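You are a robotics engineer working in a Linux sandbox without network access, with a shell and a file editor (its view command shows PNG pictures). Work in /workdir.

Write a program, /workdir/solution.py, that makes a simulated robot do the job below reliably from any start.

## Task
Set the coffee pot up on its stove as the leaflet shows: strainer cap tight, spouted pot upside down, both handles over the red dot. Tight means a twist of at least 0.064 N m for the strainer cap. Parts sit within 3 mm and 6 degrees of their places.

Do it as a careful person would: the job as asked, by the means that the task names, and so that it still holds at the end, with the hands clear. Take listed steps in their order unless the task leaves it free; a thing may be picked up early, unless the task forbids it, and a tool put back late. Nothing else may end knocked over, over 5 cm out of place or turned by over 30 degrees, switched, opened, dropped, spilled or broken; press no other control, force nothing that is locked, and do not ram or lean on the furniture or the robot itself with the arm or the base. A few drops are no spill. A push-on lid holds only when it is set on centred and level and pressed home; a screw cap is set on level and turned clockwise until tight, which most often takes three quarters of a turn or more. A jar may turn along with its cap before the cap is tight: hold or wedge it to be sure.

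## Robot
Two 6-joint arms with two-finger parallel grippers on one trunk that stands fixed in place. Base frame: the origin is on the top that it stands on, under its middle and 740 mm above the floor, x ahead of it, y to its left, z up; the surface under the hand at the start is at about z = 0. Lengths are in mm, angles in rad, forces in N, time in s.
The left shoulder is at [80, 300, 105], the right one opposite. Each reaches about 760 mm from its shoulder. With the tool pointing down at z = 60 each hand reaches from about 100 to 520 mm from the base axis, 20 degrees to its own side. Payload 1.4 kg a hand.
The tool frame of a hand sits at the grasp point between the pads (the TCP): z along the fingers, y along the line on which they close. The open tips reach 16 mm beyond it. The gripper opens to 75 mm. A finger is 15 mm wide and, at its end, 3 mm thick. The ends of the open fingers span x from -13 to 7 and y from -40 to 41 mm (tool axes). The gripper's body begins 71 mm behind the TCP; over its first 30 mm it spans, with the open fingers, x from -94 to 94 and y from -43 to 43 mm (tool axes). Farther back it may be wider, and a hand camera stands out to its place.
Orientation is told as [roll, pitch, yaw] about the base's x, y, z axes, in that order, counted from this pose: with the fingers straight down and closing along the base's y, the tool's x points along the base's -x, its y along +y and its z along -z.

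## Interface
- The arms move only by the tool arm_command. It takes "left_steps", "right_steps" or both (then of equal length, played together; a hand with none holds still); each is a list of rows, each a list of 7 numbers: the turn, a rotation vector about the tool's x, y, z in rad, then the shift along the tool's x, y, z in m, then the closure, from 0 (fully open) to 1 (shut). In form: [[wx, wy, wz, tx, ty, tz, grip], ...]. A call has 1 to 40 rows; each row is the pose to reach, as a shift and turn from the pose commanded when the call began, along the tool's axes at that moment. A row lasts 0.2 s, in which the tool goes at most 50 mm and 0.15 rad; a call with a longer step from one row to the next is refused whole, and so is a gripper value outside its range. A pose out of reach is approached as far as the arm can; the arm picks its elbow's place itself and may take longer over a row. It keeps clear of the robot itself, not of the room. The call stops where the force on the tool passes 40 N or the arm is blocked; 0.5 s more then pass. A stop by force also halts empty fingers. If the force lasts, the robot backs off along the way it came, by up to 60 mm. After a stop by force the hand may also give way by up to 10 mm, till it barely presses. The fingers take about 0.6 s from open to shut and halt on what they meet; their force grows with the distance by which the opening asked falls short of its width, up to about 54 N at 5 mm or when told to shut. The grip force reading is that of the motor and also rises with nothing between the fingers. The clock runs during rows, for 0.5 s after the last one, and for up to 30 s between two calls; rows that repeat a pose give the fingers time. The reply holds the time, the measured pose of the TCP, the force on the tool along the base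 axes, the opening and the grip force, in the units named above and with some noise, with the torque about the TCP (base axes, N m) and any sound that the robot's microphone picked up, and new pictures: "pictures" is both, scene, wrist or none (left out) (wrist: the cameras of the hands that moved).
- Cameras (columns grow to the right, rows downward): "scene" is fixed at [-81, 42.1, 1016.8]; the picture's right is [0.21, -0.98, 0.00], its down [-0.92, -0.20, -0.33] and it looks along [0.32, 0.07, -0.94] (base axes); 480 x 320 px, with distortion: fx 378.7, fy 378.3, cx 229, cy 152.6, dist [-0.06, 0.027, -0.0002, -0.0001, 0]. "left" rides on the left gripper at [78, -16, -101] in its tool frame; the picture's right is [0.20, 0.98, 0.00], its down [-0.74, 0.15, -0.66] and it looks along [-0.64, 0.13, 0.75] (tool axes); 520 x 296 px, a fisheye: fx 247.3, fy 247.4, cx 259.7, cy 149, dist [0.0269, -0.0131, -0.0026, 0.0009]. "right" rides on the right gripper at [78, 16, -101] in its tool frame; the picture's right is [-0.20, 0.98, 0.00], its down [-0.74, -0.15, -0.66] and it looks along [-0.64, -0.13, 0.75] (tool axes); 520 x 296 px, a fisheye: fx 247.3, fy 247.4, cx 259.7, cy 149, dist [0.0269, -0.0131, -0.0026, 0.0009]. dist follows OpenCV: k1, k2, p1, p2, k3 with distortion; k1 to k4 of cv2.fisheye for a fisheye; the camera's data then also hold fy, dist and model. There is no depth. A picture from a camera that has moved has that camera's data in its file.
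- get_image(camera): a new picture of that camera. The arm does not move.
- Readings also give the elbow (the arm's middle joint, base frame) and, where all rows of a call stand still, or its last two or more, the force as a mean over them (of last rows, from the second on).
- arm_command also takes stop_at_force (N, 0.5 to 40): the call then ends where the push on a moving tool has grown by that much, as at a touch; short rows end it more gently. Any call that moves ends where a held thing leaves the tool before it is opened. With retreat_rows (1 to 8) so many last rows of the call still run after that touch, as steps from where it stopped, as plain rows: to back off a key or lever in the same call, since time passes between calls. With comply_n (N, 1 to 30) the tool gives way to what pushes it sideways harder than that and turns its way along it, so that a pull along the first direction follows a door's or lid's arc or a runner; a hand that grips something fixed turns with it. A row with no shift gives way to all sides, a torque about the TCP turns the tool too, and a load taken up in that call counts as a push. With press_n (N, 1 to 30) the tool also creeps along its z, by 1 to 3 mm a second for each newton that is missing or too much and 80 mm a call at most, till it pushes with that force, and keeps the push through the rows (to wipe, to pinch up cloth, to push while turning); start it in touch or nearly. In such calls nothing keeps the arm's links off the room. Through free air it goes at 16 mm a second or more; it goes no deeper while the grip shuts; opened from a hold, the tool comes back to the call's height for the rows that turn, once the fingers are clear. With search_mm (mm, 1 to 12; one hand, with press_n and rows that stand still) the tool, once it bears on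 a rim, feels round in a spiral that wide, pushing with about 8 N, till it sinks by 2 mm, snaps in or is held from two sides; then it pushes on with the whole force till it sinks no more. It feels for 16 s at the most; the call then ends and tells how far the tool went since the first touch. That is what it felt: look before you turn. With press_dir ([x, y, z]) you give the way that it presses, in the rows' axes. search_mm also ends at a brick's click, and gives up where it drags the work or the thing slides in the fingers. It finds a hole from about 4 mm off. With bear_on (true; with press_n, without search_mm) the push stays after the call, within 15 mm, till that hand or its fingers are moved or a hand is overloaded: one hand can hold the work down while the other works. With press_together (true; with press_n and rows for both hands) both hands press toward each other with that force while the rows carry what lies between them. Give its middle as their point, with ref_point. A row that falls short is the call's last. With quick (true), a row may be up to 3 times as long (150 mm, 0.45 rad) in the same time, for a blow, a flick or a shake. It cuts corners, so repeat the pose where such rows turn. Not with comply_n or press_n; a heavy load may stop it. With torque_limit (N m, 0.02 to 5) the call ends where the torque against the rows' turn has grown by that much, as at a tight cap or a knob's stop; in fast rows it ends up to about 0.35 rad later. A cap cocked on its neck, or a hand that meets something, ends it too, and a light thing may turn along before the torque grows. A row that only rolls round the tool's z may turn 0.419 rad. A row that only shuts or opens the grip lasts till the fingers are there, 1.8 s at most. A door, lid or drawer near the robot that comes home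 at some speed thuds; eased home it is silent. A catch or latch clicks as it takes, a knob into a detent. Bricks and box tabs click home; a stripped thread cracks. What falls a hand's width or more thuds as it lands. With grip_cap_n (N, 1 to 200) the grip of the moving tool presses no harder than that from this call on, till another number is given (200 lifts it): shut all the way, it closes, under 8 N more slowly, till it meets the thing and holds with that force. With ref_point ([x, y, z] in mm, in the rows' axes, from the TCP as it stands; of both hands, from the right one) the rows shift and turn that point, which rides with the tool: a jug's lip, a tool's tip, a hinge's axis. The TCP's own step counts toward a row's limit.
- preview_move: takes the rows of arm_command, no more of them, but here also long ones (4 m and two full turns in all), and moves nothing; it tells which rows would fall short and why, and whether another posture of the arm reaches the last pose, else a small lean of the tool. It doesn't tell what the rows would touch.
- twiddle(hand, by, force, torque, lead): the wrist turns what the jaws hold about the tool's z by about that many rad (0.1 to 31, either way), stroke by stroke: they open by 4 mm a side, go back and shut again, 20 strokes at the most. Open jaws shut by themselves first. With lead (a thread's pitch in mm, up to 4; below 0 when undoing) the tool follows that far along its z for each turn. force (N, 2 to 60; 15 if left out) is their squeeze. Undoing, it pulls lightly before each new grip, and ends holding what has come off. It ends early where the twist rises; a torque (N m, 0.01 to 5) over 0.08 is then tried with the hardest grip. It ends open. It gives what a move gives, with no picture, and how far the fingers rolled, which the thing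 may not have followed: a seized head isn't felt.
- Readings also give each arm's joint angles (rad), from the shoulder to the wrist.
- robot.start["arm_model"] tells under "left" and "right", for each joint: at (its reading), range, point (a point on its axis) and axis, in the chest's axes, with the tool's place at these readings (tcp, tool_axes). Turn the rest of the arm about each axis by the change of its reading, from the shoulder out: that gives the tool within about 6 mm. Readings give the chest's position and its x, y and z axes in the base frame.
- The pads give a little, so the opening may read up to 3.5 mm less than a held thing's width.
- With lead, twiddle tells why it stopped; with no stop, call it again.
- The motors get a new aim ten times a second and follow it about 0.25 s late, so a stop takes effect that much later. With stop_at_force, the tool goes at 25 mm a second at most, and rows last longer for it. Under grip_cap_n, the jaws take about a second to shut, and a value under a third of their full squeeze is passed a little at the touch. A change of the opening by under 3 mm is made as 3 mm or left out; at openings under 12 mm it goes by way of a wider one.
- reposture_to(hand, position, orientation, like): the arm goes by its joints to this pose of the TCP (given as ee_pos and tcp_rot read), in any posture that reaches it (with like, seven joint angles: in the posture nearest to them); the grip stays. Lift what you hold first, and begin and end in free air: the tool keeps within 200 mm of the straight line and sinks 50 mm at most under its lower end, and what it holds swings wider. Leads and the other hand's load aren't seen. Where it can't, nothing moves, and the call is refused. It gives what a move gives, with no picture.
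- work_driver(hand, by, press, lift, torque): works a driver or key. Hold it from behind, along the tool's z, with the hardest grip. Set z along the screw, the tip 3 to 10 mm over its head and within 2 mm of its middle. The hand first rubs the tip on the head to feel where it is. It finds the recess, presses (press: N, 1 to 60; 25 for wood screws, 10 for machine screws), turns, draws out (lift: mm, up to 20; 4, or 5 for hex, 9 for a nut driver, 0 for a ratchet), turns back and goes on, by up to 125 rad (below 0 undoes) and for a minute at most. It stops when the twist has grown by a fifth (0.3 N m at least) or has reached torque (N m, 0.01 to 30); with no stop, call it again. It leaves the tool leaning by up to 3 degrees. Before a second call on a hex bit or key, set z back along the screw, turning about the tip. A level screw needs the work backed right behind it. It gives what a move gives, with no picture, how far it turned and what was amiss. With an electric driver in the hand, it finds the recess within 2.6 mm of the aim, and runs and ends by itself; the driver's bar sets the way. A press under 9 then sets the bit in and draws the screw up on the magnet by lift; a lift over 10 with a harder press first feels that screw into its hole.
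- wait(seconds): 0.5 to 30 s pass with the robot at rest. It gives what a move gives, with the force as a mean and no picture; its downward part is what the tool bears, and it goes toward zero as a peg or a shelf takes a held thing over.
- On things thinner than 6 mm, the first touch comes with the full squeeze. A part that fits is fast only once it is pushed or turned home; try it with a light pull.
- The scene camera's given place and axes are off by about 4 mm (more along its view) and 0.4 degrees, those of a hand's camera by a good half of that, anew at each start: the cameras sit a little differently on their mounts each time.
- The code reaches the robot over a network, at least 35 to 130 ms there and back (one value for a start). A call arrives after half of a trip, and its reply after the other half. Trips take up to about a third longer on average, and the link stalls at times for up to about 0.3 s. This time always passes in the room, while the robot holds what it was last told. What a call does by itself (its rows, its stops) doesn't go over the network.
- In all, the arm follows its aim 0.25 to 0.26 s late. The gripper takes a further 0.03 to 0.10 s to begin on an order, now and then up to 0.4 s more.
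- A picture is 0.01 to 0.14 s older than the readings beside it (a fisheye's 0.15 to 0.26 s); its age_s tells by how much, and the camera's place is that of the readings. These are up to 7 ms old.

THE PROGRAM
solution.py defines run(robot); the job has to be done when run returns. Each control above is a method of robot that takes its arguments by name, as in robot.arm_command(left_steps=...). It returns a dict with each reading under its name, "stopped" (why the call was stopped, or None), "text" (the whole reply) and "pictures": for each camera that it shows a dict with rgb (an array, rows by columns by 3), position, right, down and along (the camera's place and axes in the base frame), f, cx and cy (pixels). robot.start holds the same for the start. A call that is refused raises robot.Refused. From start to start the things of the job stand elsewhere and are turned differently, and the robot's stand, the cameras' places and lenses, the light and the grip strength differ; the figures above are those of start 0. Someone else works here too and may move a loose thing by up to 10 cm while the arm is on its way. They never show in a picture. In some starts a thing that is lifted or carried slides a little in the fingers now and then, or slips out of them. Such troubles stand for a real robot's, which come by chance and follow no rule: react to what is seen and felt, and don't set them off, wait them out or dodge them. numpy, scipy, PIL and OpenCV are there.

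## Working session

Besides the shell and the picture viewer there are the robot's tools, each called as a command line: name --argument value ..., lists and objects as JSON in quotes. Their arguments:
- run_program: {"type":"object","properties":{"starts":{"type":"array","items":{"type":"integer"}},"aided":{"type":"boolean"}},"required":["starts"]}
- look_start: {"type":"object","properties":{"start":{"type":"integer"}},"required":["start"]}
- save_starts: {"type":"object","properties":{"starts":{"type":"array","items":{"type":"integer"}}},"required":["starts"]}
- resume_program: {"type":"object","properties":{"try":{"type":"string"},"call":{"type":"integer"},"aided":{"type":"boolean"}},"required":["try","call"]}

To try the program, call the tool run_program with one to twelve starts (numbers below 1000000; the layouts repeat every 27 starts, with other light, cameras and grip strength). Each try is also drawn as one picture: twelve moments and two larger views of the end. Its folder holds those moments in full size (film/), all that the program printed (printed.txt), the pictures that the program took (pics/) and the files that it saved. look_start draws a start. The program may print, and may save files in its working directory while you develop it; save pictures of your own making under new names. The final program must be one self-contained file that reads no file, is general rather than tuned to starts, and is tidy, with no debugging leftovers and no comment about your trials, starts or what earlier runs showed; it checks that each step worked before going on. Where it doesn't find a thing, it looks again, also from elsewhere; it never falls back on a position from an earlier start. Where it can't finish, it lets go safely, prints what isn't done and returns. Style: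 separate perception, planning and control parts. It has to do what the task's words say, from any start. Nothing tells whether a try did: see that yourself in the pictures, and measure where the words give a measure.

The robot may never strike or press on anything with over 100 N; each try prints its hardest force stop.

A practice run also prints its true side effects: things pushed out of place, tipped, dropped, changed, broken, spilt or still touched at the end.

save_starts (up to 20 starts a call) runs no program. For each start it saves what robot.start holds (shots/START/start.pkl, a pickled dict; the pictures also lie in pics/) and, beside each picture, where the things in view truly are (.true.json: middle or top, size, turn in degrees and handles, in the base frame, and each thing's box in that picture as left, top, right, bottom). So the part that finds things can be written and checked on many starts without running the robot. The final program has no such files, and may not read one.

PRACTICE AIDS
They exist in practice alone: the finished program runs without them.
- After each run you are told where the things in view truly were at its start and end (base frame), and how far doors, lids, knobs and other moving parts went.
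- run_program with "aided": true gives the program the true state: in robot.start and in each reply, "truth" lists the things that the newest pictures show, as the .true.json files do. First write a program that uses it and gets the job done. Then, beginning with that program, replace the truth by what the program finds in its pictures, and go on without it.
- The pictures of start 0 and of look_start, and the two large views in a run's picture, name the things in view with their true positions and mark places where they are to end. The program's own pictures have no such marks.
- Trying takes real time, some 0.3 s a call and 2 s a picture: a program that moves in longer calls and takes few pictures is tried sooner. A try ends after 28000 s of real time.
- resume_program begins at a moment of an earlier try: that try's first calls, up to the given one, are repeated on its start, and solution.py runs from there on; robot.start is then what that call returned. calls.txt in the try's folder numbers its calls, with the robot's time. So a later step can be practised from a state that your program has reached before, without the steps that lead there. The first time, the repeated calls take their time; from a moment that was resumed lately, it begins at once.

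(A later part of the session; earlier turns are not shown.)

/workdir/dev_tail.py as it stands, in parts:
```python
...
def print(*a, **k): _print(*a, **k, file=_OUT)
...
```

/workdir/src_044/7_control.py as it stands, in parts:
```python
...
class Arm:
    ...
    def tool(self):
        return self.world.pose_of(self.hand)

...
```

```bash
cd /workdir && sed -n 325,346p src/6_planning.py; for r in 44_81 44_91; do echo == $r; ./pl.sh $r 1 140 150 | grep -E "checkpoint|STOP|TROUBLE|lift|grip " | head -40; done
```

```text
    def seat_of(self, name):
        """Where a part belongs: on the axis of what carries it, turned as the stove is."""
        yaw = yaw_of(self.world.pose_of("stove")) + self.HEAD_START * (name == "boiler" and not self.cap_sunk)
        x, y, _ = carry(self.world.pose_of(PARTS[name].base), (0, 0, self.height_of(name)))
        return upright(x, y, self.height_over_table(name), yaw)

    def miss_of(self, name):
        """The pose of a part's foot, seen from its seat."""
        return inverse(self.seat_of(name)) @ self.world.pose_of(name)

    def is_on(self, name):
        return name in PARTS and self.world.parent.get(name) == PARTS[name].base

    def is_seated(self, name):
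        """Whether a part rests on its seat. One that is covered was seen to do so before."""
        if not self.is_on(name) or self.is_on(self.COVERS.get(name)):
            return self.is_on(name)
        miss = self.miss_of(name)
        return norm(miss[:2, 3]) < 2.8 and miss[2, 3] < 2.0 and tilt_of(miss) < radians(3.5)

    def off_axis(self):
        """How far the boiler, or a part on it, is from the stove's axis."""
== 44_81
#24 checkpoint the burner in its ring
#35 grip l burner | bur 1.00/48/0 
#36 lift l burner | bur 1.00/48/0 
#36 checkpoint burner held left lean 0.38 merit 34
#37 STOP/SOUND stopped in row 7 (left hand): the held thing left the tool; the commanded pose is now the measured one [] hover<put_on<bring
#37 TROUBLE ('the left arm was stopped: stopped in row 7 (left hand): the held thing left the tool; the commanded pose is now the measured one',) play
#45 checkpoint the burner in its ring
#50 grip r burner | bur 1.00/48/4 sto 0.85/104/5 
#51 STOP/SOUND stopped in row 5 (right hand): the held thing left the tool; the commanded pose is now the measured one [] lift<bring<place
#51 TROUBLE ('the right arm was stopped: stopped in row 5 (right hand): the held thing left the tool; the commanded pose is now the measured one',) pl
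#58 checkpoint the burner in its ring
#61 TROUBLE ('the burner has been moved',) watch<check<reach_for<take<bring<place
#65 checkpoint the burner in its ring
#70 grip r burner | bur 1.00/48/0 sto 0.99/83/2 pot 0.17/24/0 pot 0.17/24/0 
#71 STOP/SOUND stopped in row 7 (right hand): the held thing left the tool; the commanded pose is now the measured one [] lift<bring<place
#71 TROUBLE ('the right arm was stopped: stopped in row 7 (right hand): the held thing left the tool; the commanded pose is now the measured one',) pl
#78 checkpoint the burner in its ring
#82 TROUBLE ('the left arm was stopped: out of reach',) play<follow<_follow<go<reach_for<take
#84 checkpoint the burner in its ring
#92 grip r burner | bur 1.00/48/1 sto 0.99/78/2 pot 0.21/24/0 pot 0.21/24/0 
#93 lift r burner | bur 1.00/48/0 sto 1.00/103/3 pot 0.29/24/0 pot 0.29/24/0 
#93 checkpoint burner held right lean 0.25 merit 48
#107 checkpoint the boiler on the posts
#114 grip l boiler | boi 0.98/59/1 
#115 lift l boiler | boi 0.98/60/0 bas 0.64/11/0 
#115 checkpoint boiler held left lean 0.12 merit 34
#127 checkpoint the basket in the boiler
#132 grip l basket | bas 0.78/69/1 bas 0.76/70/1 cap 1.00/41/0 
#133 lift l basket | bas 0.83/69/0 cap 0.98/55/2 
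#133 checkpoint basket held left lean 0.25 merit 31
== 44_91
#26 checkpoint the burner in its ring
#35 grip r burner | bur 1.00/48/2 pot 0.51/61/0 
#36 STOP/SOUND stopped in row 9 (right hand): the held thing left the tool; the commanded pose is now the measured one [] lift<bring<place
#36 TROUBLE ('the right arm was stopped: stopped in row 9 (right hand): the held thing left the tool; the commanded pose is now the measured one',) pl
#43 checkpoint the burner in its ring
#49 grip r burner | bur 0.98/48/1 sto 0.86/51/0 pot 0.71/24/0 
#50 lift r burner | bur 0.98/48/0 sto 0.87/53/6 pot 0.92/24/0 
#50 checkpoint burner held right lean 0.38 merit 40
#51 STOP/SOUND stopped in row 6 (right hand): the held thing left the tool; the commanded pose is now the measured one [] hover<put_on<bring
#51 TROUBLE ('the right arm was stopped: stopped in row 6 (right hand): the held thing left the tool; the commanded pose is now the measured one',) pl
#58 checkpoint the burner in its ring
#63 grip r burner | bur 1.00/48/2 pot 0.71/69/0 
#64 STOP/SOUND stopped in row 9 (right hand): the held thing left the tool; the commanded pose is now the measured one [] lift<bring<place
#64 TROUBLE ('the right arm was stopped: stopped in row 9 (right hand): the held thing left the tool; the commanded pose is now the measured one',) pl
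#71 checkpoint the burner in its ring
#76 grip r burner | bur 1.00/48/2 
#77 lift r burner | bur 1.00/48/0 bas 0.58/14/0 
#77 checkpoint burner held right lean 0.38 merit 44
#91 checkpoint the boiler on the posts
#101 grip r boiler | boi 0.98/58/1 
#102 lift r boiler | boi 0.95/60/0 
#102 checkpoint boiler held right lean 0.12 merit 34
#117 checkpoint the basket in the boiler
#123 grip r basket | bas 0.88/78/0 sto 0.40/15/0 sto 0.40/15/0 
#124 lift r basket | bas 0.88/69/18 sto 0.60/20/2 
#124 checkpoint basket held right lean 0.38 merit 30
#136 checkpoint the cap on the basket
```

```bash
cd /workdir && cat src/7_control.py
```

```text
# ======================================================================================
# Control
# ======================================================================================

# The most that a row moves: the TCP in mm, the tool and any joint in rad.
BRISK, CARRYING, GENTLE = (38, 0.125, 0.16), (22, 0.08, 0.11), (5, 0.04, 0.04)
MAX_ROWS = 40


class Lag:
    """How far each joint stays behind its command: by a bias, and by friction against its way."""

    def __init__(self):
        self.values = np.column_stack([[0, 0, 0.004, 0, 0, 0], [0.005, 0.009, 0.009, 0.008, 0.005, 0.006]])
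        self.covariances = np.tile(np.diag([0.004, 0.002]) ** 2, (6, 1, 1))

    def expected(self, ways):
        return self.values[:, 0] - ways * self.values[:, 1]

    def loosen(self, bias):
        self.covariances += np.diag([bias, bias / 4]) ** 2

    def learn(self, ways, lags, scatter):
        for j in np.nonzero(ways)[0]:
            row = np.array([1.0, -ways[j]])
            shared = self.covariances[j] @ row
            gain = shared / (row @ shared + scatter ** 2)
            self.values[j] += gain * np.clip(lags[j] - row @ self.values[j], -0.01, 0.01)
            self.covariances[j] -= np.outer(gain, shared)
        self.values[:, 1] = self.values[:, 1].clip(0.001, 0.03)


class Arm:
    """Drives one arm, so that its tool truly gets where it is sent."""

    def __init__(self, robot, eyes, hand):
        self.robot, self.eyes, self.world, self.hand = robot, eyes, eyes.world, hand
        self.lag = Lag()
        self.commanded = None
        self.closure = 0.0
        self.take(robot.start)

    @property
    def joints(self):
        return self.world.joints[self.hand]

    @property
    def tool(self):
        return self.world.pose_of(self.hand)

    @property
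    def opening(self):
        return self.eyes.opening[self.hand]

    @property
    def resting_command(self):
        return self.joints - self.lag.expected(0)

    def take(self, reply):
        """Takes in the readings; the TCP's position is finer than the joint angles."""
        q = np.array(reply[f"{self.hand}_joint angles"], float)[MOVING_JOINTS]
        miss = reply[f"{self.hand}_ee_pos"] - tool_pose(self.hand, q)[:3, 3]
        self.world.move_joints(self.hand, q + np.linalg.pinv(jacobian(self.hand, q)[:3]) @ miss)
        self.eyes.opening[self.hand] = float(reply[f"{self.hand}_gripper_width"])
        self.reply = reply

    def anchor(self):
        """Commands the pose that the arm has, so that its command is known."""
        self.commanded = tool_pose(self.hand, self.resting_command)
        angles = Rotation.from_matrix(self.commanded[:3, :3] @ DOWN).as_euler("xyz")
        try:
            self.take(self.robot.reposture_to(hand=self.hand, position=self.commanded[:3, 3].tolist(),
                                              orientation=angles.tolist()))
        except self.robot.Refused:
            self.lag.loosen(0.01)

    def play(self, commands, closures=None, **options):
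        """Sends joint commands as rows."""
        if self.commanded is None:
            self.anchor()
        tools = [tool_pose(self.hand, q) for q in commands]
        closures = [self.closure] * len(tools) if closures is None else closures
        twists = [to_twist(inverse(self.commanded) @ tool) for tool in tools]
        rows = [[*map(float, twist[3:]), *map(float, twist[:3] / 1000), float(closure)]
                for twist, closure in zip(twists, closures)]
        try:
            reply = self.robot.arm_command(**{f"{self.hand}_steps": rows}, **options)
        except self.robot.Refused as refusal:
            self.commanded = None
            raise Trouble(f"a move of the {self.hand} arm was refused: {refusal}") from refusal
        self.take(reply)
        self.commanded, self.closure = tools[-1], closures[-1]
        if "would meet" in reply["text"]:
            self.eyes.barred[self.hand].append(commands[-1])
        if reply["stopped"] or "out of reach" in reply["text"]:
            self.commanded = None
            raise Trouble(f"the {self.hand} arm was stopped: {reply['stopped'] or 'out of reach'}")

    def timed(self, waypoints, speed):
        """Splits joint waypoints into runs of rows, each with a soft start and end."""
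        tools = [tool_pose(self.hand, q) for q in waypoints]
        twists = np.array([to_twist(inverse(a) @ b) for a, b in zip(tools, tools[1:])])
        steps = np.column_stack([norm(twists[:, :3]), norm(twists[:, 3:]), np.abs(np.diff(waypoints, axis=0)).max(1)])
        clock = np.concatenate([[0], np.cumsum((steps / speed).max(1) + 1e-6)])
        runs = int(max(clock[-1] / (MAX_ROWS - 8), norm(twists[:, 3:]).sum() / 2.8)) + 1
        length = clock[-1] / runs
        count = next(n for n in range(1, MAX_ROWS) if self.paces(n).sum() >= length)
        times = np.cumsum(self.paces(count)) * length / self.paces(count).sum()
        return [np.column_stack([np.interp(run * length + times, clock, joint) for joint in waypoints.T])
                for run in range(runs)]

    @staticmethod
    def paces(count):
        return np.minimum(np.minimum(np.arange(1, count + 1), np.arange(count, 0, -1)) / 3, 1)

    def waypoints(self, tools):
        joints = [self.world.joints_at(self.hand, tool) for tool in tools]
        if not all(map(is_in_range, joints)):
            raise Trouble(f"a pose is out of the {self.hand} arm's reach")
        return np.array(joints)

    def leading(self, start, run):
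        """Commands that lead each joint by its lag, and the way in which each joint turns last."""
        commands, ways, turning_point = [], np.zeros(6), start
        for q in run:
            has_moved = (np.abs(q - turning_point) > 0.0004) | ((q - turning_point) * ways > 0)
            ways = np.where(has_moved, np.sign(q - turning_point), ways)
            turning_point = np.where(has_moved, q, turning_point)
            commands.append(q - self.lag.expected(ways))
        return commands, ways

    def follow(self, tools, speed, is_free=True, look=False):
        """Goes through true poses of the tool; at the end the joints slacken."""
        runs = self.timed(np.vstack([self.joints, self.waypoints(tools)]), speed)
        for run in runs:
            start = self.joints
            commands, ways = self.leading(start, run)
            self.play(commands + [commands[-1], commands[-1], run[-1] - self.lag.expected(0)],
                      **({"pictures": "wrist"} if look and run is runs[-1] else {}))
            if is_free:
                extent = min(norm(run[-1] - start), 0.5)
                self.lag.loosen(0.0004 + 0.004 * extent)
                self.lag.learn(ways, self.joints - commands[-1], 0.003 + 0.008 * extent)

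    def go(self, tool, speed=GENTLE, **options):
        self.follow(straight_line(self.tool, tool), speed, **options)

    def press_along(self, tools, push):
        """Follows poses while pressing straight down with a force, which stays on.

        Returns the clockwise twist that the hand then exerts, with the friction of its joints, in N m.
        """
        run = self.waypoints(tools)
        commands = [command + press_offset(self.hand, q, push) for command, q in zip(self.leading(run[0], run)[0], run)]
        self.play(self.ramp_to(commands[0]) + commands[1:] + commands[-1:] * 3)
        return self.reply[f"{self.hand}_wrist_torque"][2]

    def ramp_to(self, command):
        if self.commanded is None:
            self.anchor()
        start = joints_for(self.hand, self.commanded)
        return list(np.linspace(start, command, min(int(np.abs(command - start).max() / 0.025), 25) + 2)[1:])

    def relax(self):
        """Takes a push off."""
        self.play(self.ramp_to(self.resting_command))

    def set_opening(self, opening, rows=3, **options):
        closures = np.linspace(self.closure, 1 - np.clip(opening / FULL_OPENING, 0, 1), rows + 1)[1:].tolist()
        self.play([self.resting_command] * (rows + 2), closures + closures[-1:] * 2, **options)
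        self.lag.loosen(0.002)

    def picture(self):
        """The hand's newest picture."""
        pictures = self.reply.get("pictures") or self.robot.get_image(camera=self.hand)["pictures"]
        self.reply = {}
        return self.eyes.prepare(self.hand, pictures[self.hand])


class Crew:
    """Both arms, and what is known of the table."""

    def __init__(self, robot):
        self.robot = robot
        self.world = World()
        self.eyes = Eyes(self.world)
        self.arms = {hand: Arm(robot, self.eyes, hand) for hand in HANDS}
        self.last_picture = None

    def space(self, hand):
        return Space(self.eyes, hand).mind_other_arm(self.eyes)

    def nearest_hand(self, name):
        return min(HANDS, key=lambda hand: norm(self.world.pose_of(name)[:3, 3] - self.world.pose_of(hand)[:3, 3]))

    def travel(self, hand, tool, margin=ROUTE_MARGIN, look=False):
        """Goes to a pose round everything in the way; if need be, the other arm makes more room."""
        arm = self.arms[hand]
        try:
            route = self.space(hand).route(arm.tool, tool, margin)
        except NoWay:
            self.park(other_hand(hand), 1.3)
            route = self.space(hand).route(arm.tool, tool, margin / 2)
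        arm.follow(route, CARRYING if self.world.held_by(hand) else BRISK, look=look)

    def park(self, hand, swing=0.5):
        """Draws an arm up and outward, out of the other one's way."""
        arm, space = self.arms[hand], self.space(hand)
        tool = parking_place(space, swing)
        if norm(to_twist(inverse(arm.tool) @ tool)) > 30:
            try:
                route = space.route(arm.tool, tool, 25)
            except NoWay:
                route = space.route(arm.tool, tool, ROUTE_MARGIN / 2)
            arm.follow(route, BRISK)

    def look(self, hand, *wanted):
        """Takes in a picture of a hand's camera. Returns the things that were found in it."""
        self.last_picture = self.arms[hand].picture()
        return self.eyes.observe(hand, self.last_picture, wanted)

    def face(self, hand, point, margin, **choices):
        """Brings a hand's camera over a point. Tells whether that was possible."""
        self.park(other_hand(hand))
        tool = best_view(self.space(hand), point, margin, **choices)
        if tool is None:
            return False
        try:
            self.travel(hand, tool, margin, look=True)
        except NoWay:
            return False
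        return True

    def sees(self, hand, name):
        """Looks for a thing, which may show itself or by what it carries."""
        return bool(self.look(hand, name) & set(self.world.with_riders(name)))

    def view(self, hand, name, turn, margin):
        """Goes to look at a thing from close by. Tells whether it was found."""
        return self.face(hand, middle_of(name, self.world.pose_of(name)), margin, turn=turn) and self.sees(hand, name)
```

```bash
cd /workdir && for d in runs/039_* runs/040_* runs/042_* runs/044_*; do n=$(grep -c "STOP/SOUND.*left the tool" $d/log.txt); if [ "$n" != "0" ]; then echo -n "$(basename $d) $n: "; python3 - <<EOF
import re
L=open("$d/log.txt").read().splitlines()
last=None;out=[]
for l in L:
    m=re.match(r"#(\d+) grip (\w) (\w+)",l)
    if m: last=m.group(3)
    m=re.match(r"#(\d+) STOP/SOUND stopped in row (\d+).*left the tool.*\] (\w+)",l)
    if m: out.append(f"{last}/{m.group(3)}/r{m.group(2)}")
print(" ".join(out))
EOF
fi; done; grep -c "has slid" runs/04[024]_*/log.txt | grep -v ":0"; cat runs/044_start81/printed.txt | tail -12 | cut -c1-250
```

```text
039_start39 1: pot/hover/r6
039_start40 1: boiler/hover/r6
039_start51 1: boiler/hover/r6
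039_start52 1: burner/hover/r5
039_start56 1: boiler/grip/r4
039_start57 1: boiler/hover/r6
040_start62 1: burner/hover/r11
040_start68 1: boiler/grip/r4
042_start77 1: pot/put_down/r12
042_start78 1: burner/hover/r5
042_start79 2: burner/hover/r5 pot/hover/r6
042_start80 1: boiler/hover/r6
044_start81 3: burner/hover/r7 burner/lift/r5 burner/lift/r7
044_start82 1: basket/hover/r8
044_start84 1: pot/put_down/r11
044_start85 1: boiler/hover/r5
044_start91 3: burner/lift/r9 burner/hover/r6 burner/lift/r9
END [] 5 troubles 
```

```bash
cd /workdir && cat src/5_eyes.py
```

```text
# ======================================================================================
# Perception: from pictures to the estimate
# ======================================================================================

TABLE_AREA = (-200, -860, 760, 860)
TABLE_SPOTS = lattice(range(-60, 661, 20), range(-700, 701, 20), [0])
SEARCH_ORDER = {"stove": 0.48, "burner": 0.28, "boiler": 0.45, "pot": 0.45, "basket": 0.4, "cap": 0.38}

# How a thing may move unnoticed, and from how many pixels on that is believed.
SLID_IN_FINGERS, PUSHED_ON_SEAT = (np.array([2.5, 0.3, 3, 0.015, 0.1, 0.06]), 1.0), (spread_of(3, 4, 0.1, 0.12), 2.0)


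def on_table(across, yaw):
    """The doubt about a thing that stands on the table."""
    return spread_of(across, 0.05, 0.0005, yaw)


# A part that has fallen lies flat on the table, or on or against something low.
FLAT, PROPPED = on_table(60, 0.6), spread_of(60, 8, 0.2, 0.6)


def trust(fit):
    return 0.0 if fit is None or fit.surprise > 30 else fit.support


class Eyes:
    """Keeps the estimate up to date from pictures."""

    def __init__(self, world):
        self.world = world
        self.opening = dict.fromkeys(HANDS, FULL_OPENING)
        self.wood = {}
        self.leaflet = None
        self.fixtures = MAST + ARM_STANDS
        self.confirmed, self.fallen = set(), set()
        self.mistakes, self.ghosts = [], {}
        self.lost_at = np.array([300.0, 0.0, 0.0])
        self.barred = {hand: [] for hand in HANDS}
        self.table_points = [(0.0, 0.0), *(foot[:2] for foot in FOOT.values())]

    def balls_of(self, hand):
        return arm_balls(hand, self.world.joints[hand], finger_balls(self.opening[hand]), self.world.pose_of(hand))

    def solids_of(self, name):
        frame = self.world.pose_of(name)
        return [solid.placed(frame) for solid in THINGS[name].solids]

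    def obstacles(self, without):
        """The solids of the things. A part that is missed on the stove is kept clear of till it is found."""
        return ([solid for name in self.world.things() if name not in without for solid in self.solids_of(name)]
                + [solid for name, solids in self.ghosts.items() if name not in self.confirmed for solid in solids])

    def prepare(self, camera, data):
        """The picture, with what the fingers hide marked in it."""
        picture = Picture(data, self.wood.get(camera))
        self.wood[camera] = picture.wood
        if camera in HANDS:
            self.world.move_joints(camera, joints_for(camera, picture.pose @ inverse(CAMERA_IN_TOOL[camera])))
            picture.pose = self.world.pose_of((camera, "camera"))
            picture.mask_fingers(inverse(self.world.value[camera, "camera"]), self.opening[camera])
        return picture

    def find_leaflet(self, picture):
        found = find(picture, self.materials_in(picture), LEAFLET_PATCHES, (-500, -1000, 1000, 1000), 12, 90, 0.2)[0]
        if found.score > 0.2:
            self.leaflet = upright(found.x, found.y, 0, found.yaw)
            # The wall is taken to be close behind the leaflet, unless the arms are farther back.
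            balls = np.vstack([self.balls_of(hand) for hand in HANDS])
            depth = max(WALL_BEHIND_LEAFLET, (carry(inverse(self.leaflet), balls[:, :3])[:, 1] + balls[:, 3]).max() + 15)
            self.fixtures += [solid.placed(self.leaflet) for solid in LEAFLET_SOLIDS + [WALL.placed(upright(y=depth))]]

    def materials_in(self, picture, sought=None):
        """The materials in a picture, but for those of the robot, the leaflet and the other known parts."""
        usable = picture.usable.copy()
        picture.mask_solids(MAST + ARM_STANDS)
        for hand in HANDS:
            picture.mask_balls(self.balls_of(hand))
        if self.leaflet is not None:
            picture.mask_solids([solid.placed(self.leaflet) for solid in LEAFLET_SOLIDS])
        for name in set(self.world.things()) - {"stove", *self.world.with_riders(sought)}:
            picture.mask_solids(self.solids_of(name))
        materials, picture.usable = picture.materials(), usable
        return materials

    def map_table(self, picture):
        """Notes and returns at which spots a picture shows bare table."""
        wood = sample(self.materials_in(picture)["wood"], picture.project(TABLE_SPOTS[:, None] + ring(20, 0, 12)))
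        is_bare = wood.min(1) > 0.3
        is_near = (np.abs(TABLE_SPOTS - (270, 0, 0)) <= (210, 460, 0)).all(1)
        self.table_points += list(TABLE_SPOTS[is_bare & is_near, :2])
        return is_bare

    def is_on_table(self, spot, margin):
        things = [self.world.pose_of(name)[:2, 3] for name in self.confirmed if self.world.is_loose(name)]
        hull = cv2.convexHull(np.float32(self.table_points + things))
        return cv2.pointPolygonTest(hull, (float(spot[0]), float(spot[1])), True) > margin

    def finds(self, picture, name, kinds, area, step, count):
        """Where the colours tell of a thing within an area: scores, spots on the table, and postures."""
        materials, postures = self.materials_in(picture, name), [POSTURES[kind][0] for kind in kinds]
        if name in self.fallen:
            materials["wood"], postures = np.maximum(materials["wood"], materials["brown"]), POSTURES[name]
        for posture in postures:
            patches = [(material, carry(posture.rest, points).round(1)) for material, points in posture.patches]
            turns = 180 // step if THINGS[name].has_yaw or is_lying(posture.rest) else 1
            for found in find(picture, materials, patches, area, step, turns, count=count):
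                spot = upright(found.x, found.y, 0, found.yaw)
                if not self.is_taken(spot[:3, 3], name):
                    yield found.score, spot, posture

    def scan(self, picture, area, doubt, strictness):
        """Searches an area for the things that are not known yet. From afar the two cans look alike.

        Returns the scores and spots of the signs that are too faint to be believed.
        """
        fixtures, signs = SolidSet(self.fixtures), []
        for name in [name for name in SEARCH_ORDER if name not in self.world.things()]:
            kinds = CANS if name in CANS else [name]
            for score, spot, posture in sorted(self.finds(picture, name, kinds, area, 4, 5), key=lambda found: -found[0]):
                is_mistake = any(other in kinds and norm(wrong - spot[:2, 3]) < 30 for other, wrong in self.mistakes)
                if is_mistake or fixtures.distances(carry(spot, [(0, 0, 30)])).min() < 10:
                    continue
                if score > strictness * SEARCH_ORDER[name]:
                    self.world.put(name, None, spot @ posture.rest, on_table(doubt, 0.12))
                    break
                signs.append((score, spot[:3, 3]))
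        return signs

    def lose(self, name):
        """Takes in that a thing is not where it was. A part may have fallen."""
        self.confirmed.discard(name)
        self.fallen |= {name} & set(PARTS)
        self.ghosts.pop(name, None)
        self.lost_at = self.world.pose_of(name)[:3, 3]

    def forget(self, name):
        """Gives up a thing's place. It is not taken to be there again, and the part under it is in doubt."""
        self.mistakes.append((name, middle_of(name, self.world.pose_of(name))[:2]))
        if self.world.parent[name] in PARTS:
            self.lose(self.world.parent[name])
        for lost in reversed(self.world.with_riders(name)):
            if self.world.parent[lost] is not None:
                self.lose(lost)
                self.ghosts[lost] = self.solids_of(lost)
            del self.world.parent[lost]

    def unevenness(self, picture, name):
        """How mottled a can's top is, if it shows: the boiler is open there, the pot has its flat bottom."""
        points = np.vstack([ring(radius, 60, radius) for radius in range(3, 25, 3)])
        pixels = picture.project(carry(self.world.pose_of(name), points))
        is_shown = sample(picture.usable, pixels) > 0.99
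        if is_shown.mean() < 0.3:
            return None
        light = np.log(sample(cv2.GaussianBlur(picture.channels[BLUE], (0, 0), 1), pixels, 1.0))[is_shown]
        x, y, _ = points[is_shown].T
        terms = np.column_stack([x ** 0, x, y, x * x, x * y, y * y])
        return np.abs(light - terms @ np.linalg.lstsq(terms, light, rcond=None)[0]).mean()

    def outline_of(self, name, picture, in_camera):
        """The thing's edges that nothing hides."""
        eye = inverse(in_camera)[:3, 3]
        outline = Outline(posture_of(name, picture.pose @ in_camera).edges, eye, self.world.is_loose(name))
        points = carry(picture.pose @ in_camera, outline.points)
        is_hidden = sample(picture.usable, picture.project(points)) < 0.5 if len(points) else np.zeros(0, bool)
        for solid in THINGS[name].solids:
            is_hidden |= solid.hides(outline.points, eye, -1.5)
        for other in set(self.world.things()) - {name}:
            for solid in self.solids_of(other):
                is_hidden |= solid.hides(points, picture.pose[:3, 3], 0.5)
        outline.keep(~is_hidden)
        return outline

    def fit(self, name, picture, guess, spread):
        outline = self.outline_of(name, picture, guess)
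        if (~outline.is_faint).sum() < 12 or norm(guess[:3, 3]) > 450:
            return None
        fit = fit_edges(picture, outline, guess, spread)
        return fit if len(fit.slopes) else None

    def observe(self, hand, picture, wanted):
        """Fits what a hand's picture shows, and searches for the wanted things. Returns those found."""
        world, seen = self.world, set()
        for name in dict.fromkeys([*wanted, *(name for name in THINGS if name in self.confirmed)]):
            if world.parent[name] is not None:
                is_seen = self.follow(hand, picture, name, may_have_slipped=name in wanted)
            else:
                is_sure = (name not in self.fallen - self.confirmed
                           and np.trace(world.doubt(name, (hand, "camera"))[:3, :3]) < 8 ** 2)
                is_seen = is_sure and self.follow(hand, picture, name)
                if not is_seen and (name in wanted or (is_sure and self.is_gone(hand, picture, name))):
                    is_seen = self.seek(hand, picture, name)
            if is_seen:
                seen.add(name)
        return seen

    def fit_in_place(self, hand, picture, name, shift=np.zeros(6), sunk=0.0):
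        """Fits a thing about where it is expected, or so much lower, allowing for a shift."""
        world, camera = self.world, (hand, "camera")
        picture.pose = world.pose_of(camera)
        spread = world.doubt(name, camera) + world.slack(name, shift)
        return self.fit(name, picture, world.relative(name, camera)[0] @ upright(z=-sunk), spread)

    def is_gone(self, hand, picture, name):
        """Whether a standing thing's place is in plain view, and the thing is not there."""
        fit = self.fit_in_place(hand, picture, name)
        return name not in self.fallen and fit is not None and len(fit.slopes) > 30 and fit.support < 0.25

    def follow(self, hand, picture, name, may_have_slipped=False):
        """Corrects the estimate by a thing that is about where it is expected. Tells whether it is."""
        fit = self.fit_in_place(hand, picture, name)
        if may_have_slipped and fit is not None and trust(fit) < 0.8:
            is_held = self.world.parent[name] in HANDS
            shift, least = SLID_IN_FINGERS if is_held else PUSHED_ON_SEAT
            fits = {sunk: self.fit_in_place(hand, picture, name, shift, sunk)
                    for sunk in np.arange(0, GRIP_DEPTH[name] if is_held and trust(fit) < 0.5 else 1, 5)}
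            sunk, shifted = max(fits.items(), key=lambda item: trust(item[1]) - 0.004 * item[0])
            if trust(shifted) > max(trust(fit) + 0.2, 0.65):
                if trust(fit) == 0 or pixels_between(fit, shifted) > least:
                    self.world.value[name] = self.world.value[name] @ upright(z=-sunk)
                    self.world.loosen(name, shift)
                    fit = shifted
                elif trust(fit) < 0.5:
                    return True
        if trust(fit) < (0.38 if is_lying(self.world.pose_of(name)) else 0.5):
            return False
        self.world.correct(name, (hand, "camera"), fit.pose, fit.information, fit.pull)
        return True

    def finds_handle(self, hand, picture, name):
        """Whether a can's handle is made out. If it is not where it is expected, it is sought all round the can."""
        world, camera, leeway = self.world, (hand, "camera"), spread_of(1, 0, 0, 0.06)
        picture.pose = world.pose_of(camera)
        handle, turns = lattice(range(52, 85, 4), [0], [HANDLE_HEIGHT[name]]), np.arange(90) * pi / 45
        pixels = picture.project([carry(world.pose_of(name) @ upright(yaw=turn), handle) for turn in turns])
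        darkness = sample(self.materials_in(picture, name)["dark grey"], pixels).mean(1)
        for k in (0, darkness.argmax()):
            turned = upright(yaw=turns[k])
            fit = self.fit(name, picture, world.relative(name, camera)[0] @ turned,
                           world.doubt(name, camera) + world.slack(name, leeway * (k > 0)))
            if darkness[k] > 0 and trust(fit) > 0.6 and fit.has_handle:
                if k > 0:
                    world.value[name] = world.value[name] @ turned
                    world.loosen(name, leeway)
                    world.correct(name, camera, fit.pose, fit.information, fit.pull)
                return True
        return False

    def guesses(self, picture, name, reach=130):
        """Places round a thing's last one at which it may be: each with its posture, and the doubt about it."""
        last = self.world.pose_of(name)
        x, y, _ = middle_of(name, last)
        area = (x - reach, y - reach, x + reach, y + reach)
        for score, spot, posture in self.finds(picture, name, [name], area, 3, 3):
            if THINGS[name].has_yaw:
                turns = [0]
            else:
                turns = np.arange(12) * pi / 6 if is_lying(posture.rest) else [yaw_of(last)]
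            if score > 0.2:
                for turn, doubt in itertools.product(turns, (FLAT, PROPPED) if name in self.fallen else [FLAT]):
                    yield spot @ upright(yaw=turn) @ posture.rest, posture, doubt

    def seek(self, hand, picture, name):
        """Searches the table round a thing's last place for it, and fits it there."""
        world, camera, fits = self.world, (hand, "camera"), []
        picture.pose = world.pose_of(camera)
        for place, posture, doubt in self.guesses(picture, name):
            guess = inverse(picture.pose) @ place
            fit = self.fit(name, picture, guess, self.spread_after_find(name, camera, guess, posture, doubt))
            if (fit and fit.support > 0.55 and fit.met >= (26 if name in CANS else 18)
                    and not self.is_taken(middle_of(name, picture.pose @ fit.pose), name)):
                fits.append((fit.met * fit.support * (1 if doubt is FLAT else 0.8), fit, place, doubt))
        if fits:
            _, fit, place, doubt = max(fits, key=lambda entry: entry[0])
            miss = to_twist(inverse(world.relative(name, camera)[0]) @ fit.pose)
            expected = world.doubt(name, camera) + np.diag(spread_of(0.5, 2, 0.03, 0.03) ** 2)
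            if miss @ np.linalg.solve(expected, miss) > 16:
                world.put(name, None, place, doubt)
            world.correct(name, camera, fit.pose, fit.information, fit.pull)
        return bool(fits)

    def is_taken(self, spot, name):
        """Whether another thing is known to be over a spot. A fallen part may lie on the stove's board."""
        solids = [solid for other in self.world.things() if other != name and self.world.is_loose(other)
                  for solid in self.solids_of(other)]
        if name in self.fallen and "stove" in self.world.things():
            solids[0] = cylinder(28, 0, 67).placed(self.world.pose_of("stove"))
        return bool(solids) and SolidSet(solids).distances(np.array([(*spot[:2], 10)])).min() < 12

    def spread_after_find(self, name, camera, guess, posture, doubt):
        """What stays of a doubt once it is known where in the picture a thing shows, and about how it is turned."""
        shown = pose(posture.patches[0][1].mean(0))
        ray, up = unit(inverse(guess @ shown)[:3, 3]), posture.rest[2, :3]
        across = (np.eye(3) - np.outer(ray, ray)) @ adjoint(inverse(shown))[:3]
        information = across.T @ across / 3 ** 2
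        information[3:, 3:] += np.outer(up, up) / (0.08 if THINGS[name].has_yaw else 0.16) ** 2
        spread = (covariance_in(inverse(guess), self.world.doubt(camera, None))
                  + covariance_in(inverse(posture.rest), np.diag(doubt ** 2)))
        return np.linalg.solve(np.eye(6) + spread @ information, spread)
```

```bash
cd /workdir && cat src/2_models.py
```

```text
# ======================================================================================
# Models: the robot
# ======================================================================================

HANDS = ("left", "right")
MIRROR = {"left": -1, "right": 1}
FOOT = {"left": np.array([60.0, 300.0, 0.0]), "right": np.array([60.0, -300.0, 0.0])}
SHOULDER_OUT, SHOULDER_UP, UPPER_ARM, WRIST_DROP = 20.0, 105.0, 264.0, 74.0
FOREARM, ELBOW_CRANK = hypot(245, 60), atan2(60, 245)
WRIST_IN_TOOL = np.array([-44.0, 0.0, -166.3])
MOVING_JOINTS = [0, 1, 3, 4, 5, 6]
JOINT_LOW = np.array([-2.583, -1.535, ELBOW_CRANK + 0.13, -1.535, 0.035, -2.059])
JOINT_HIGH = np.array([3.019, 2.059, 3.054, 1.535, 3.106, 2.059])
JOINT_STIFFNESS = np.array([80.0, 80.0, 80.0, 10.0, 10.0, 10.0])
DOWN = np.diag([-1.0, 1.0, -1.0])
FULL_OPENING = 75.0
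CAMERA_IN_TOOL = {
    hand: pose((78.2, 16.1 * m, -99.8), rot_z(m * 0.2049) @ rot_y(-0.7163) @ rot_z(pi / 2))
    for hand, m in MIRROR.items()}

# A finger from its end back: z, the x of its two edges, and its thickness (tool axes).
FINGER_PROFILE = np.array([[15.5, -4, 6.5, 3], [0, -19, 8, 6], [-20, -38, 9, 10],
                           [-40, -62, 10, 19], [-58, -98, 10, 27], [-80, -98, 10, 27]])


def arm_chain(hand, q):
    """The tool's pose, and a point on each joint's axis with the axes."""
    m = MIRROR[hand]
    swing = rot_z(m * q[0])
    out, side, up = swing.T
    shoulder = FOOT[hand] + SHOULDER_OUT * out + SHOULDER_UP * up
    elbow = shoulder + UPPER_ARM * (sin(q[1]) * out + cos(q[1]) * up)
    slope = q[1] + q[2] - ELBOW_CRANK
    knuckle = elbow + FOREARM * (sin(slope) * out + cos(slope) * up)
    pitched = swing @ rot_y(q[1] + q[2] + q[3] - pi)
    wrist = knuckle - WRIST_DROP * pitched[:, 2]
    turned = pitched @ rot_x(-m * (q[4] - pi / 2)) @ rot_z(-m * q[5])
    tool = pose(wrist - turned @ DOWN @ WRIST_IN_TOOL, turned @ DOWN)
    points = np.array([FOOT[hand], shoulder, elbow, knuckle, wrist, wrist])
    axes = np.array([m * up, side, side, side, -m * pitched[:, 0], -m * turned[:, 2]])
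    return tool, points, axes


def tool_pose(hand, q):
    return arm_chain(hand, q)[0]


def jacobian(hand, q):
    tool, points, axes = arm_chain(hand, q)
    return np.vstack([np.cross(axes, tool[:3, 3] - points).T, axes.T])


def joints_for(hand, tool):
    """The joint angles, elbow up, for a pose of the tool. Beyond the arm's length, the elbow is out of range."""
    m = MIRROR[hand]
    x, y, z = carry(tool, WRIST_IN_TOOL) - FOOT[hand]
    swing = atan2(y, x)
    rest = rot_z(-swing) @ tool[:3, :3] @ DOWN
    pitch = atan2(rest[0, 2], rest[2, 2])
    out = hypot(x, y) - SHOULDER_OUT + WRIST_DROP * sin(pitch)
    up = z - SHOULDER_UP + WRIST_DROP * cos(pitch)
    cosine = max(min((out ** 2 + up ** 2 - UPPER_ARM ** 2 - FOREARM ** 2) / (2 * UPPER_ARM * FOREARM), 1), -1)
    bend = acos(cosine)
    lift = atan2(out, up) - atan2(FOREARM * sin(bend), UPPER_ARM + FOREARM * cosine)
    elbow = bend + ELBOW_CRANK
    return np.array([m * swing, lift, elbow, pitch + pi - lift - elbow,
                     pi / 2 + m * asin(rest[1, 2]), -m * atan2(rest[1, 0], rest[1, 1])])


def finger_balls(opening):
    """Balls (x, y, z, radius) that fill both fingers, in the tool frame."""
    balls = []
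    for z in (14, 10, 5, 0, -6, -12, -20, -29, -40, -55, -70):
        back, front, thick = (np.interp(-z, -FINGER_PROFILE[:, 0], FINGER_PROFILE[:, k])
                              for k in (1, 2, 3))
        radius = thick / 2
        for x in np.linspace(back + radius, front - radius, 3 if z > -10 else 5):
            balls += [(x, side * (opening / 2 + radius), z, radius) for side in (-1, 1)]
    return np.array(balls)


def palm_balls(hand):
    """Balls round the gripper's body and its camera, in the tool frame."""
    y = CAMERA_IN_TOOL[hand][1, 3]
    return np.array([(x, side, -96, 27) for x in (-12, -45, -78) for side in (-30, 0, 30)]
                    + [(-44, 0, -135, 36), (15, y / 2, -122, 14), (45, y, -122, 14), (84, y, -109, 24)])


def link_balls(points, axes, m):
    """Balls along the upper arm (the first six), the forearm and the wrist."""
    _, shoulder, elbow, knuckle, wrist, _ = points
    crank = elbow + 0.18 * (knuckle - elbow) + 40 * np.cross(unit(knuckle - elbow), axes[1])
    centres = np.vstack([np.linspace(shoulder, elbow, 6), elbow, np.linspace(crank, knuckle, 6),
                         wrist, wrist - m * 55 * axes[4]])
    return np.column_stack([centres, [44] * 6 + [54, 46, 38, 36, 36, 38, 46, 38, 40]])


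def arm_balls(hand, q, fingers, tool=None):
    """Balls round a whole arm: 15 for its links, then the hand's."""
    read_tool, points, axes = arm_chain(hand, q)
    balls = np.vstack([palm_balls(hand), fingers])
    balls[:, :3] = carry(read_tool if tool is None else tool, balls[:, :3])
    return np.vstack([link_balls(points, axes, MIRROR[hand]), balls])


MAST = [cylinder(52, 0, 40), cylinder(36, 0, 130), box((-180, -60, 590), (-90, 60, 730)),
        cylinder(20, 0, 520).placed(pose((0, 0, 100), rot_y(-0.335)))]
ARM_STANDS = [solid.placed(pose(FOOT[hand])) for hand in HANDS
              for solid in (box((-38, -102, 0), (38, 102, 20)), cylinder(50, 0, 110))]
MAST_SET, OPEN_FINGERS = SolidSet(MAST), finger_balls(FULL_OPENING)
STAND_BOUNDS = SolidSet([solid.placed(pose(FOOT[hand])) for hand in HANDS
                         for solid in (box((-29, -99, 0), (29, 99, 48)), cylinder(52, 0, 118))])


def ball_gap(some, others):
    return (norm(some[:, None, :3] - others[:, :3]) - some[:, None, 3] - others[:, 3]).min()


def body_gap(hand, q):
    """The gap between an arm and the robot as the robot reckons it; it follows no command without one."""
    balls = arm_balls(hand, q, OPEN_FINGERS)
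    return min((MAST_SET.distances(balls[2:, :3]) - balls[2:, 3]).min(),
               (STAND_BOUNDS.distances(balls[13:, :3]) - balls[13:, 3]).min(), ball_gap(balls[:7], balls[13:]))


def press_offset(hand, q, push):
    """The offset of the commands that makes the soft joints press straight down with a force."""
    return -push * jacobian(hand, q)[2] / 1000 / JOINT_STIFFNESS


def is_in_range(q, margin=0.0):
    return (q > JOINT_LOW + margin).all() and (q < JOINT_HIGH - margin).all()


# ======================================================================================
# Models: the things
# ======================================================================================
# A thing's frame lies on its axis at its foot; x points to the handle or to the red dot.

BRIGHTNESS, WARMTH, REDNESS, BLUE = range(4)
FALL, DARK_LINE, RISE, END_OF_SMOOTH = -1, 0, 1, 2

# An outline to fit: points with their outward directions and tangents, the picture channel
# it shows in, what that channel does on the way out, from which side it can be used, and how
# far it seems shifted toward the eye, as the edge of a rounded, mirroring rim does.
Edge = namedtuple("Edge", "points outward tangent channel look side drift")

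# solids: its shape. edges: for the exact fit. patches: (material, points) for the search.
Thing = namedtuple("Thing", "height has_yaw solids edges patches")


def round_edge(radius, z, channel, look, side="all", drift=0.0, x=0.0, count=48, end=1):
    """A rim that shows from above the thing or, with end -1, from under it."""
    outward = ring(1, 0, count)
    return Edge(ring(radius, z, count, x), outward, np.cross((0, 0, end), outward), channel, look, side, drift)


def straight_edge(start, end, outward, channel, look, side="all", count=20):
    points = np.linspace(start, end, count + 2)[1:-1]
    return Edge(points, np.tile(outward, (count, 1)), np.tile(unit(points[1] - points[0]), (count, 1)),
                channel, look, side, 0.0)


def sides(radius, start, end, channel, side="rod", count=12, look=RISE):
    """The two lines that bound a rod, from wherever it is seen."""
    return [straight_edge(start, end, (0, radius * sign, 0), channel, look, side, count) for sign in (-1, 1)]


def brass_contour(radius, z, below, above):
    """A rim between faces that look up by two angles. It shows where only one of them is seen."""
    radial, middle = ring(1, 0, 32), (below + above) / 2
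    return Edge(radius * radial + (0, 0, z), cos(middle) * radial + (0, 0, sin(middle)),
                tan(above - middle) * np.cross((0, 0, 1), radial), WARMTH, FALL, "contour", 0.0)


def arch(rest, radius, z, end):
    """The upper half of a rim of a lying part; the lower half mirrors the table, and does not show."""
    outward = ring(1, 0, 64)
    outward = outward[outward @ rest[2, :3] > 0.3]
    return Edge(radius * outward + (0, 0, z), outward + (0, 0, end), np.cross((0, 0, 1), outward), WARMTH, RISE, "arch", 0.0)


def board_edges(z, side):
    corners = [(-54.6, -52.1, z), (98.4, -52.1, z), (98.4, 52.1, z), (-54.6, 52.1, z)]
    outward = [(0, -1, 0), (1, 0, 0), (0, 1, 0), (-1, 0, 0)]
    return [straight_edge(corners[k], corners[(k + 1) % 4], outward[k], BRIGHTNESS, RISE, side)
            for k in range(4)]


def can(handle_z, rims, extra=()):
    """The boiler and the pot: a metal can with a black handle."""
    return Thing(
        60, True,
        [cylinder(28, 0, 60), cylinder(7, 28, 88).placed(pose((0, 0, handle_z), rot_y(pi / 2))), *extra],
        rims + sides(7.0, (47, 0, handle_z), (86, 0, handle_z), BRIGHTNESS),
        [("metal", np.vstack([ring(21, 60, 10), ring(9, 60, 4)])),
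         ("wood", ring(39, 60, 14)[1:]),
         ("black", lattice((52, 62, 72, 82), [0], [handle_z])),
         ("wood", np.vstack([lattice((60, 80), (-17, 17), [handle_z]), (100, 0, handle_z)]))])


HANDLE_HEIGHT = {"boiler": 43.7, "pot": 15.4}
HANDLE_THICKNESS = 12.0
CANS = tuple(HANDLE_HEIGHT)
THINGS = {
    "stove": Thing(
        67, True,
        [box((-55, -52, 0), (98, 52, 14))]
        + [box((27, -2, 14), (39, 2, 67)).placed(upright(yaw=pi / 4 + k * pi / 2)) for k in range(4)],
        board_edges(14, "far") + board_edges(2.0, "near")
        + [round_edge(27.2, 21.3, BRIGHTNESS, FALL, "far"), round_edge(23.95, 21.4, BRIGHTNESS, RISE, "near"),
           round_edge(7.05, 15.2, REDNESS, FALL, x=80.7, count=20)],
        [("brown", np.vstack([lattice((-46, 0, 44, 66, 90), (-43, 43), [14]),
                              lattice((-46, 44, 60), (-12, 12), [14])])),
         ("red", ring(2, 14, 3, 80.7)),
         ("wood", np.vstack([lattice((-40, 0, 40, 80), (-68, 68), [7]),
                             lattice((-71, 114), (-30, 30), [7])]))]),
    "burner": Thing(
        24, False, [cylinder(22, 0, 17), cylinder(17, 0, 24)],
        [round_edge(10.95, 24.7, WARMTH, RISE, drift=1.5), round_edge(21.75, 0.4, WARMTH, FALL, "foot")],
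        [("metal", ring(4, 24, 4)), ("brass", ring(18, 21, 10)), ("wood", ring(38, 14, 10))]),
    "boiler": can(HANDLE_HEIGHT["boiler"], [round_edge(27.9, 59.9, WARMTH, RISE, drift=0.55, count=64),
                                            round_edge(28.0, 0, BRIGHTNESS, END_OF_SMOOTH, "foot", count=64)]),
    "basket": Thing(
        68, False, [cylinder(26, 0, 50), cylinder(28, 49, 53), cylinder(23.5, 50, 68)],
        [round_edge(21.05, 68.7, BRIGHTNESS, RISE, drift=1.3), round_edge(28.1, 52.6, WARMTH, RISE, "near"),
         round_edge(24.45, 58.5, BRIGHTNESS, DARK_LINE, "near"), round_edge(25.05, 0.5, WARMTH, FALL, "foot")],
        [("brown", np.vstack([ring(14, 66, 8), ring(5, 66, 3)])), ("thin metal", ring(24.5, 64, 12)),
         ("wood", ring(43, 58, 12))]),
    "cap": Thing(
        13, False, [cylinder(25.4, 0, 12.5)],
        [round_edge(25.1, 13.2, WARMTH, RISE, drift=4.0, count=64), round_edge(25.4, 0, WARMTH, FALL, "foot"),
         round_edge(3.8, 13.7, BRIGHTNESS, DARK_LINE, "close", drift=1.9, count=12),
         round_edge(11.9, 13.7, BRIGHTNESS, DARK_LINE, "close", drift=1.9, count=32)],
        [("bright metal", ring(21, 13, 10)), ("metal", ring(10, 13, 6)), ("wood", ring(33, 12, 12))]),
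    "pot": can(HANDLE_HEIGHT["pot"], [round_edge(28.0, 59.7, WARMTH, RISE, drift=3.3, count=64),
                                      round_edge(27.7, -1.5, WARMTH, FALL, "foot")],
               [box((-59, -5, 14), (-28, 5, 56))]),
}

# A way in which a thing rests on the table: its pose over the spot, and what shows of it then.
Posture = namedtuple("Posture", "rest edges patches")


def resting(name, rotation):
    """The pose of a thing, turned so, with its middle over the origin and its lowest point on the table."""
    turned = pose(rotation=rotation) @ upright(z=-THINGS[name].height / 2)
    return raised(turned, -min(solid.placed(turned).outline()[:, 2].min() for solid in THINGS[name].solids))


def lying_can(name, mouth, side):
    """A can on its side, with the end of its handle on the table. Its mouth is its lower (-1) or upper end."""
    z, rest = HANDLE_HEIGHT[name], resting(name, rot_y(0.235) @ rot_x(side * pi / 2))
    return Posture(
        rest,
        [arch(rest, 27.8, 0, -1), arch(rest, 27.8, 60, 1), round_edge(27.6, 30 + 30 * mouth, WARMTH, RISE, "far", end=mouth),
         *sides(28, (0, 0, 0), (0, 0, 60), WARMTH, "flank"), *sides(5.9, (47, 0, z), (86, 0, z), WARMTH, "flank")],
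        [("metal", lattice((-10, 0, 10), [0], (16, 30, 44))), ("black", lattice((52, 62, 72, 82), [0], [z])),
         ("wood", np.vstack([lattice((60, 80), [0], (z - 17, z + 17)), lattice((-15, 15), [0], (-20, 80))]))])


def lying_basket(tilt):
    rest = resting("basket", rot_x(tilt))
    return Posture(
        rest,
        [arch(rest, 25, 0, -1), arch(rest, 22.7, 68, 1), round_edge(24.6, 0, WARMTH, RISE, "far", end=-1),
         round_edge(21.3, 68.4, BRIGHTNESS, RISE, "near"), round_edge(22.3, 68, WARMTH, RISE, "far"),
         round_edge(25.3, 50, BRIGHTNESS, DARK_LINE, "near", end=-1), *sides(25.2, (0, 0, 0), (0, 0, 48), WARMTH, "flank")],
        [("metal", lattice((-9, 0, 9), [0], (12, 25, 38, 50))),
         ("wood", np.vstack([lattice((-42, 42), [0], (8, 34, 60)), lattice((-12, 12), [0], (-18, 86))]))])


def fallen_burner(tilt, brass, wood):
    return Posture(
        resting("burner", rot_x(tilt)),
        [brass_contour(21.8, 0.3, -pi / 2, 0), brass_contour(21.8, 17, 0, 0.7), brass_contour(17, 23, 0.7, pi / 2),
         *sides(21.8, (0, 0, 0), (0, 0, 17), WARMTH, "flank", 4, FALL), round_edge(10.95, 24.7, WARMTH, RISE, count=20)],
        [("brass", brass), ("wood", wood)])


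POSTURES = {name: [Posture(np.eye(4), thing.edges, thing.patches)] for name, thing in THINGS.items()}
POSTURES["burner"] += [
    fallen_burner(pi / 2, lattice((-12, 0, 12), (-10, 10), [9]), ring(40, 0, 10) @ rot_x(pi / 2) + (0, 0, 12)),
    fallen_burner(pi, np.vstack([ring(15, 0, 8), ring(5, 0, 3)]), ring(38, 8, 10))]
POSTURES["boiler"] += [POSTURES["boiler"][0]._replace(rest=resting("boiler", rot_y(radians(32)))),
                       lying_can("boiler", 1, -1), lying_can("boiler", 1, 1)]
POSTURES["pot"] += [lying_can("pot", -1, -1), lying_can("pot", -1, 1)]
POSTURES["basket"] += [
    lying_basket(radians(87)), lying_basket(radians(111)),
    Posture(resting("basket", rot_x(pi)),
            [round_edge(25, 0, WARMTH, RISE, end=-1), round_edge(28.1, 49.5, WARMTH, RISE, "near", end=-1)],
            [("metal", np.vstack([ring(17, 0, 8), ring(6, 0, 3)])), ("wood", ring(37, 0, 12))])]


def middle_of(name, place):
    return carry(place, (0, 0, THINGS[name].height / 2))


def is_upright(place):
    return tilt_of(place) < 0.2


def is_lying(place):
    return abs(place[2, 2]) < 0.7


def posture_of(name, place):
    return max(POSTURES[name], key=lambda posture: posture.rest[2, :3] @ place[2, :3])


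# The leaflet leans back from its foot at y = -96; the wall is behind it.
LEAFLET_FACE = pose((0, -96, 0), rot_x(radians(60)))
LEAFLET_SOLIDS = [box((-212, 0, -12), (212, 308, 0)).placed(LEAFLET_FACE),
                  box((-212, -20, 0), (212, 98, 130)), box((-212, 50, 0), (212, 98, 265))]
WALL, WALL_BEHIND_LEAFLET = box((-1500, 0, 0), (1500, 900, 900)), 115
LEAFLET_PATCHES = [
    ("bright metal", carry(LEAFLET_FACE, np.vstack([lattice(range(-190, 200, 38), [12], [0]),
                                                    lattice((-196, 196), (30, 130, 170, 280), [0]),
                                                    lattice((-100, 2, 100), (50, 110, 200), [0])]))),
    ("brown", carry(LEAFLET_FACE, [(-140, 190, 0), (-160, 194, 0), (65, 45, 0), (180, 52, 0),
                                   (125, 50, 0), (175, 90, 0), (125, 92, 0)])),
    ("wood", np.vstack([lattice(range(-200, 201, 50), [-112], [0]), lattice((-232, 232), [-90], [0])]))]

# How a part goes on: what carries it, its seat above that thing's foot, its play there, and the
# heights above the seat at which it first meets that thing and from which it finds its own way.
# How it is held: its width, the height of the finger ends above its foot, how far behind them its
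# axis passes, and the best lean of the hand.
Part = namedtuple("Part", "base seat play entry guided width tip_height depth lean")
PARTS = {
    "burner": Part("stove", 16, 1.2, 51, 4.0, 44, 12.5, 2, 0.38),
    "boiler": Part("stove", 56, 1.2, 11, 4.0, 56, 32, 10, 0.1),
    "basket": Part("boiler", 10, 0.5, 50, 3.0, 47, 57.5, 5, 0.1),
    "cap": Part("basket", 64.2, 0.3, 4, 2.3, 51, 3.5, 5, 0.1),
    "pot": Part("basket", 53, 0.8, 18, 3.0, 56, 30, 10, 0.1),
}
GRIP_DEPTH = {name: THINGS[name].height - part.tip_height for name, part in PARTS.items()}
THREAD_PITCH, THREAD_LENGTH = 3.0, 6.0

# Pressed down this hard, the basket does not turn along: while the cap runs free, and till it is tight.
LIGHT_PRESS, FULL_PRESS = 16.0, 27.0
```

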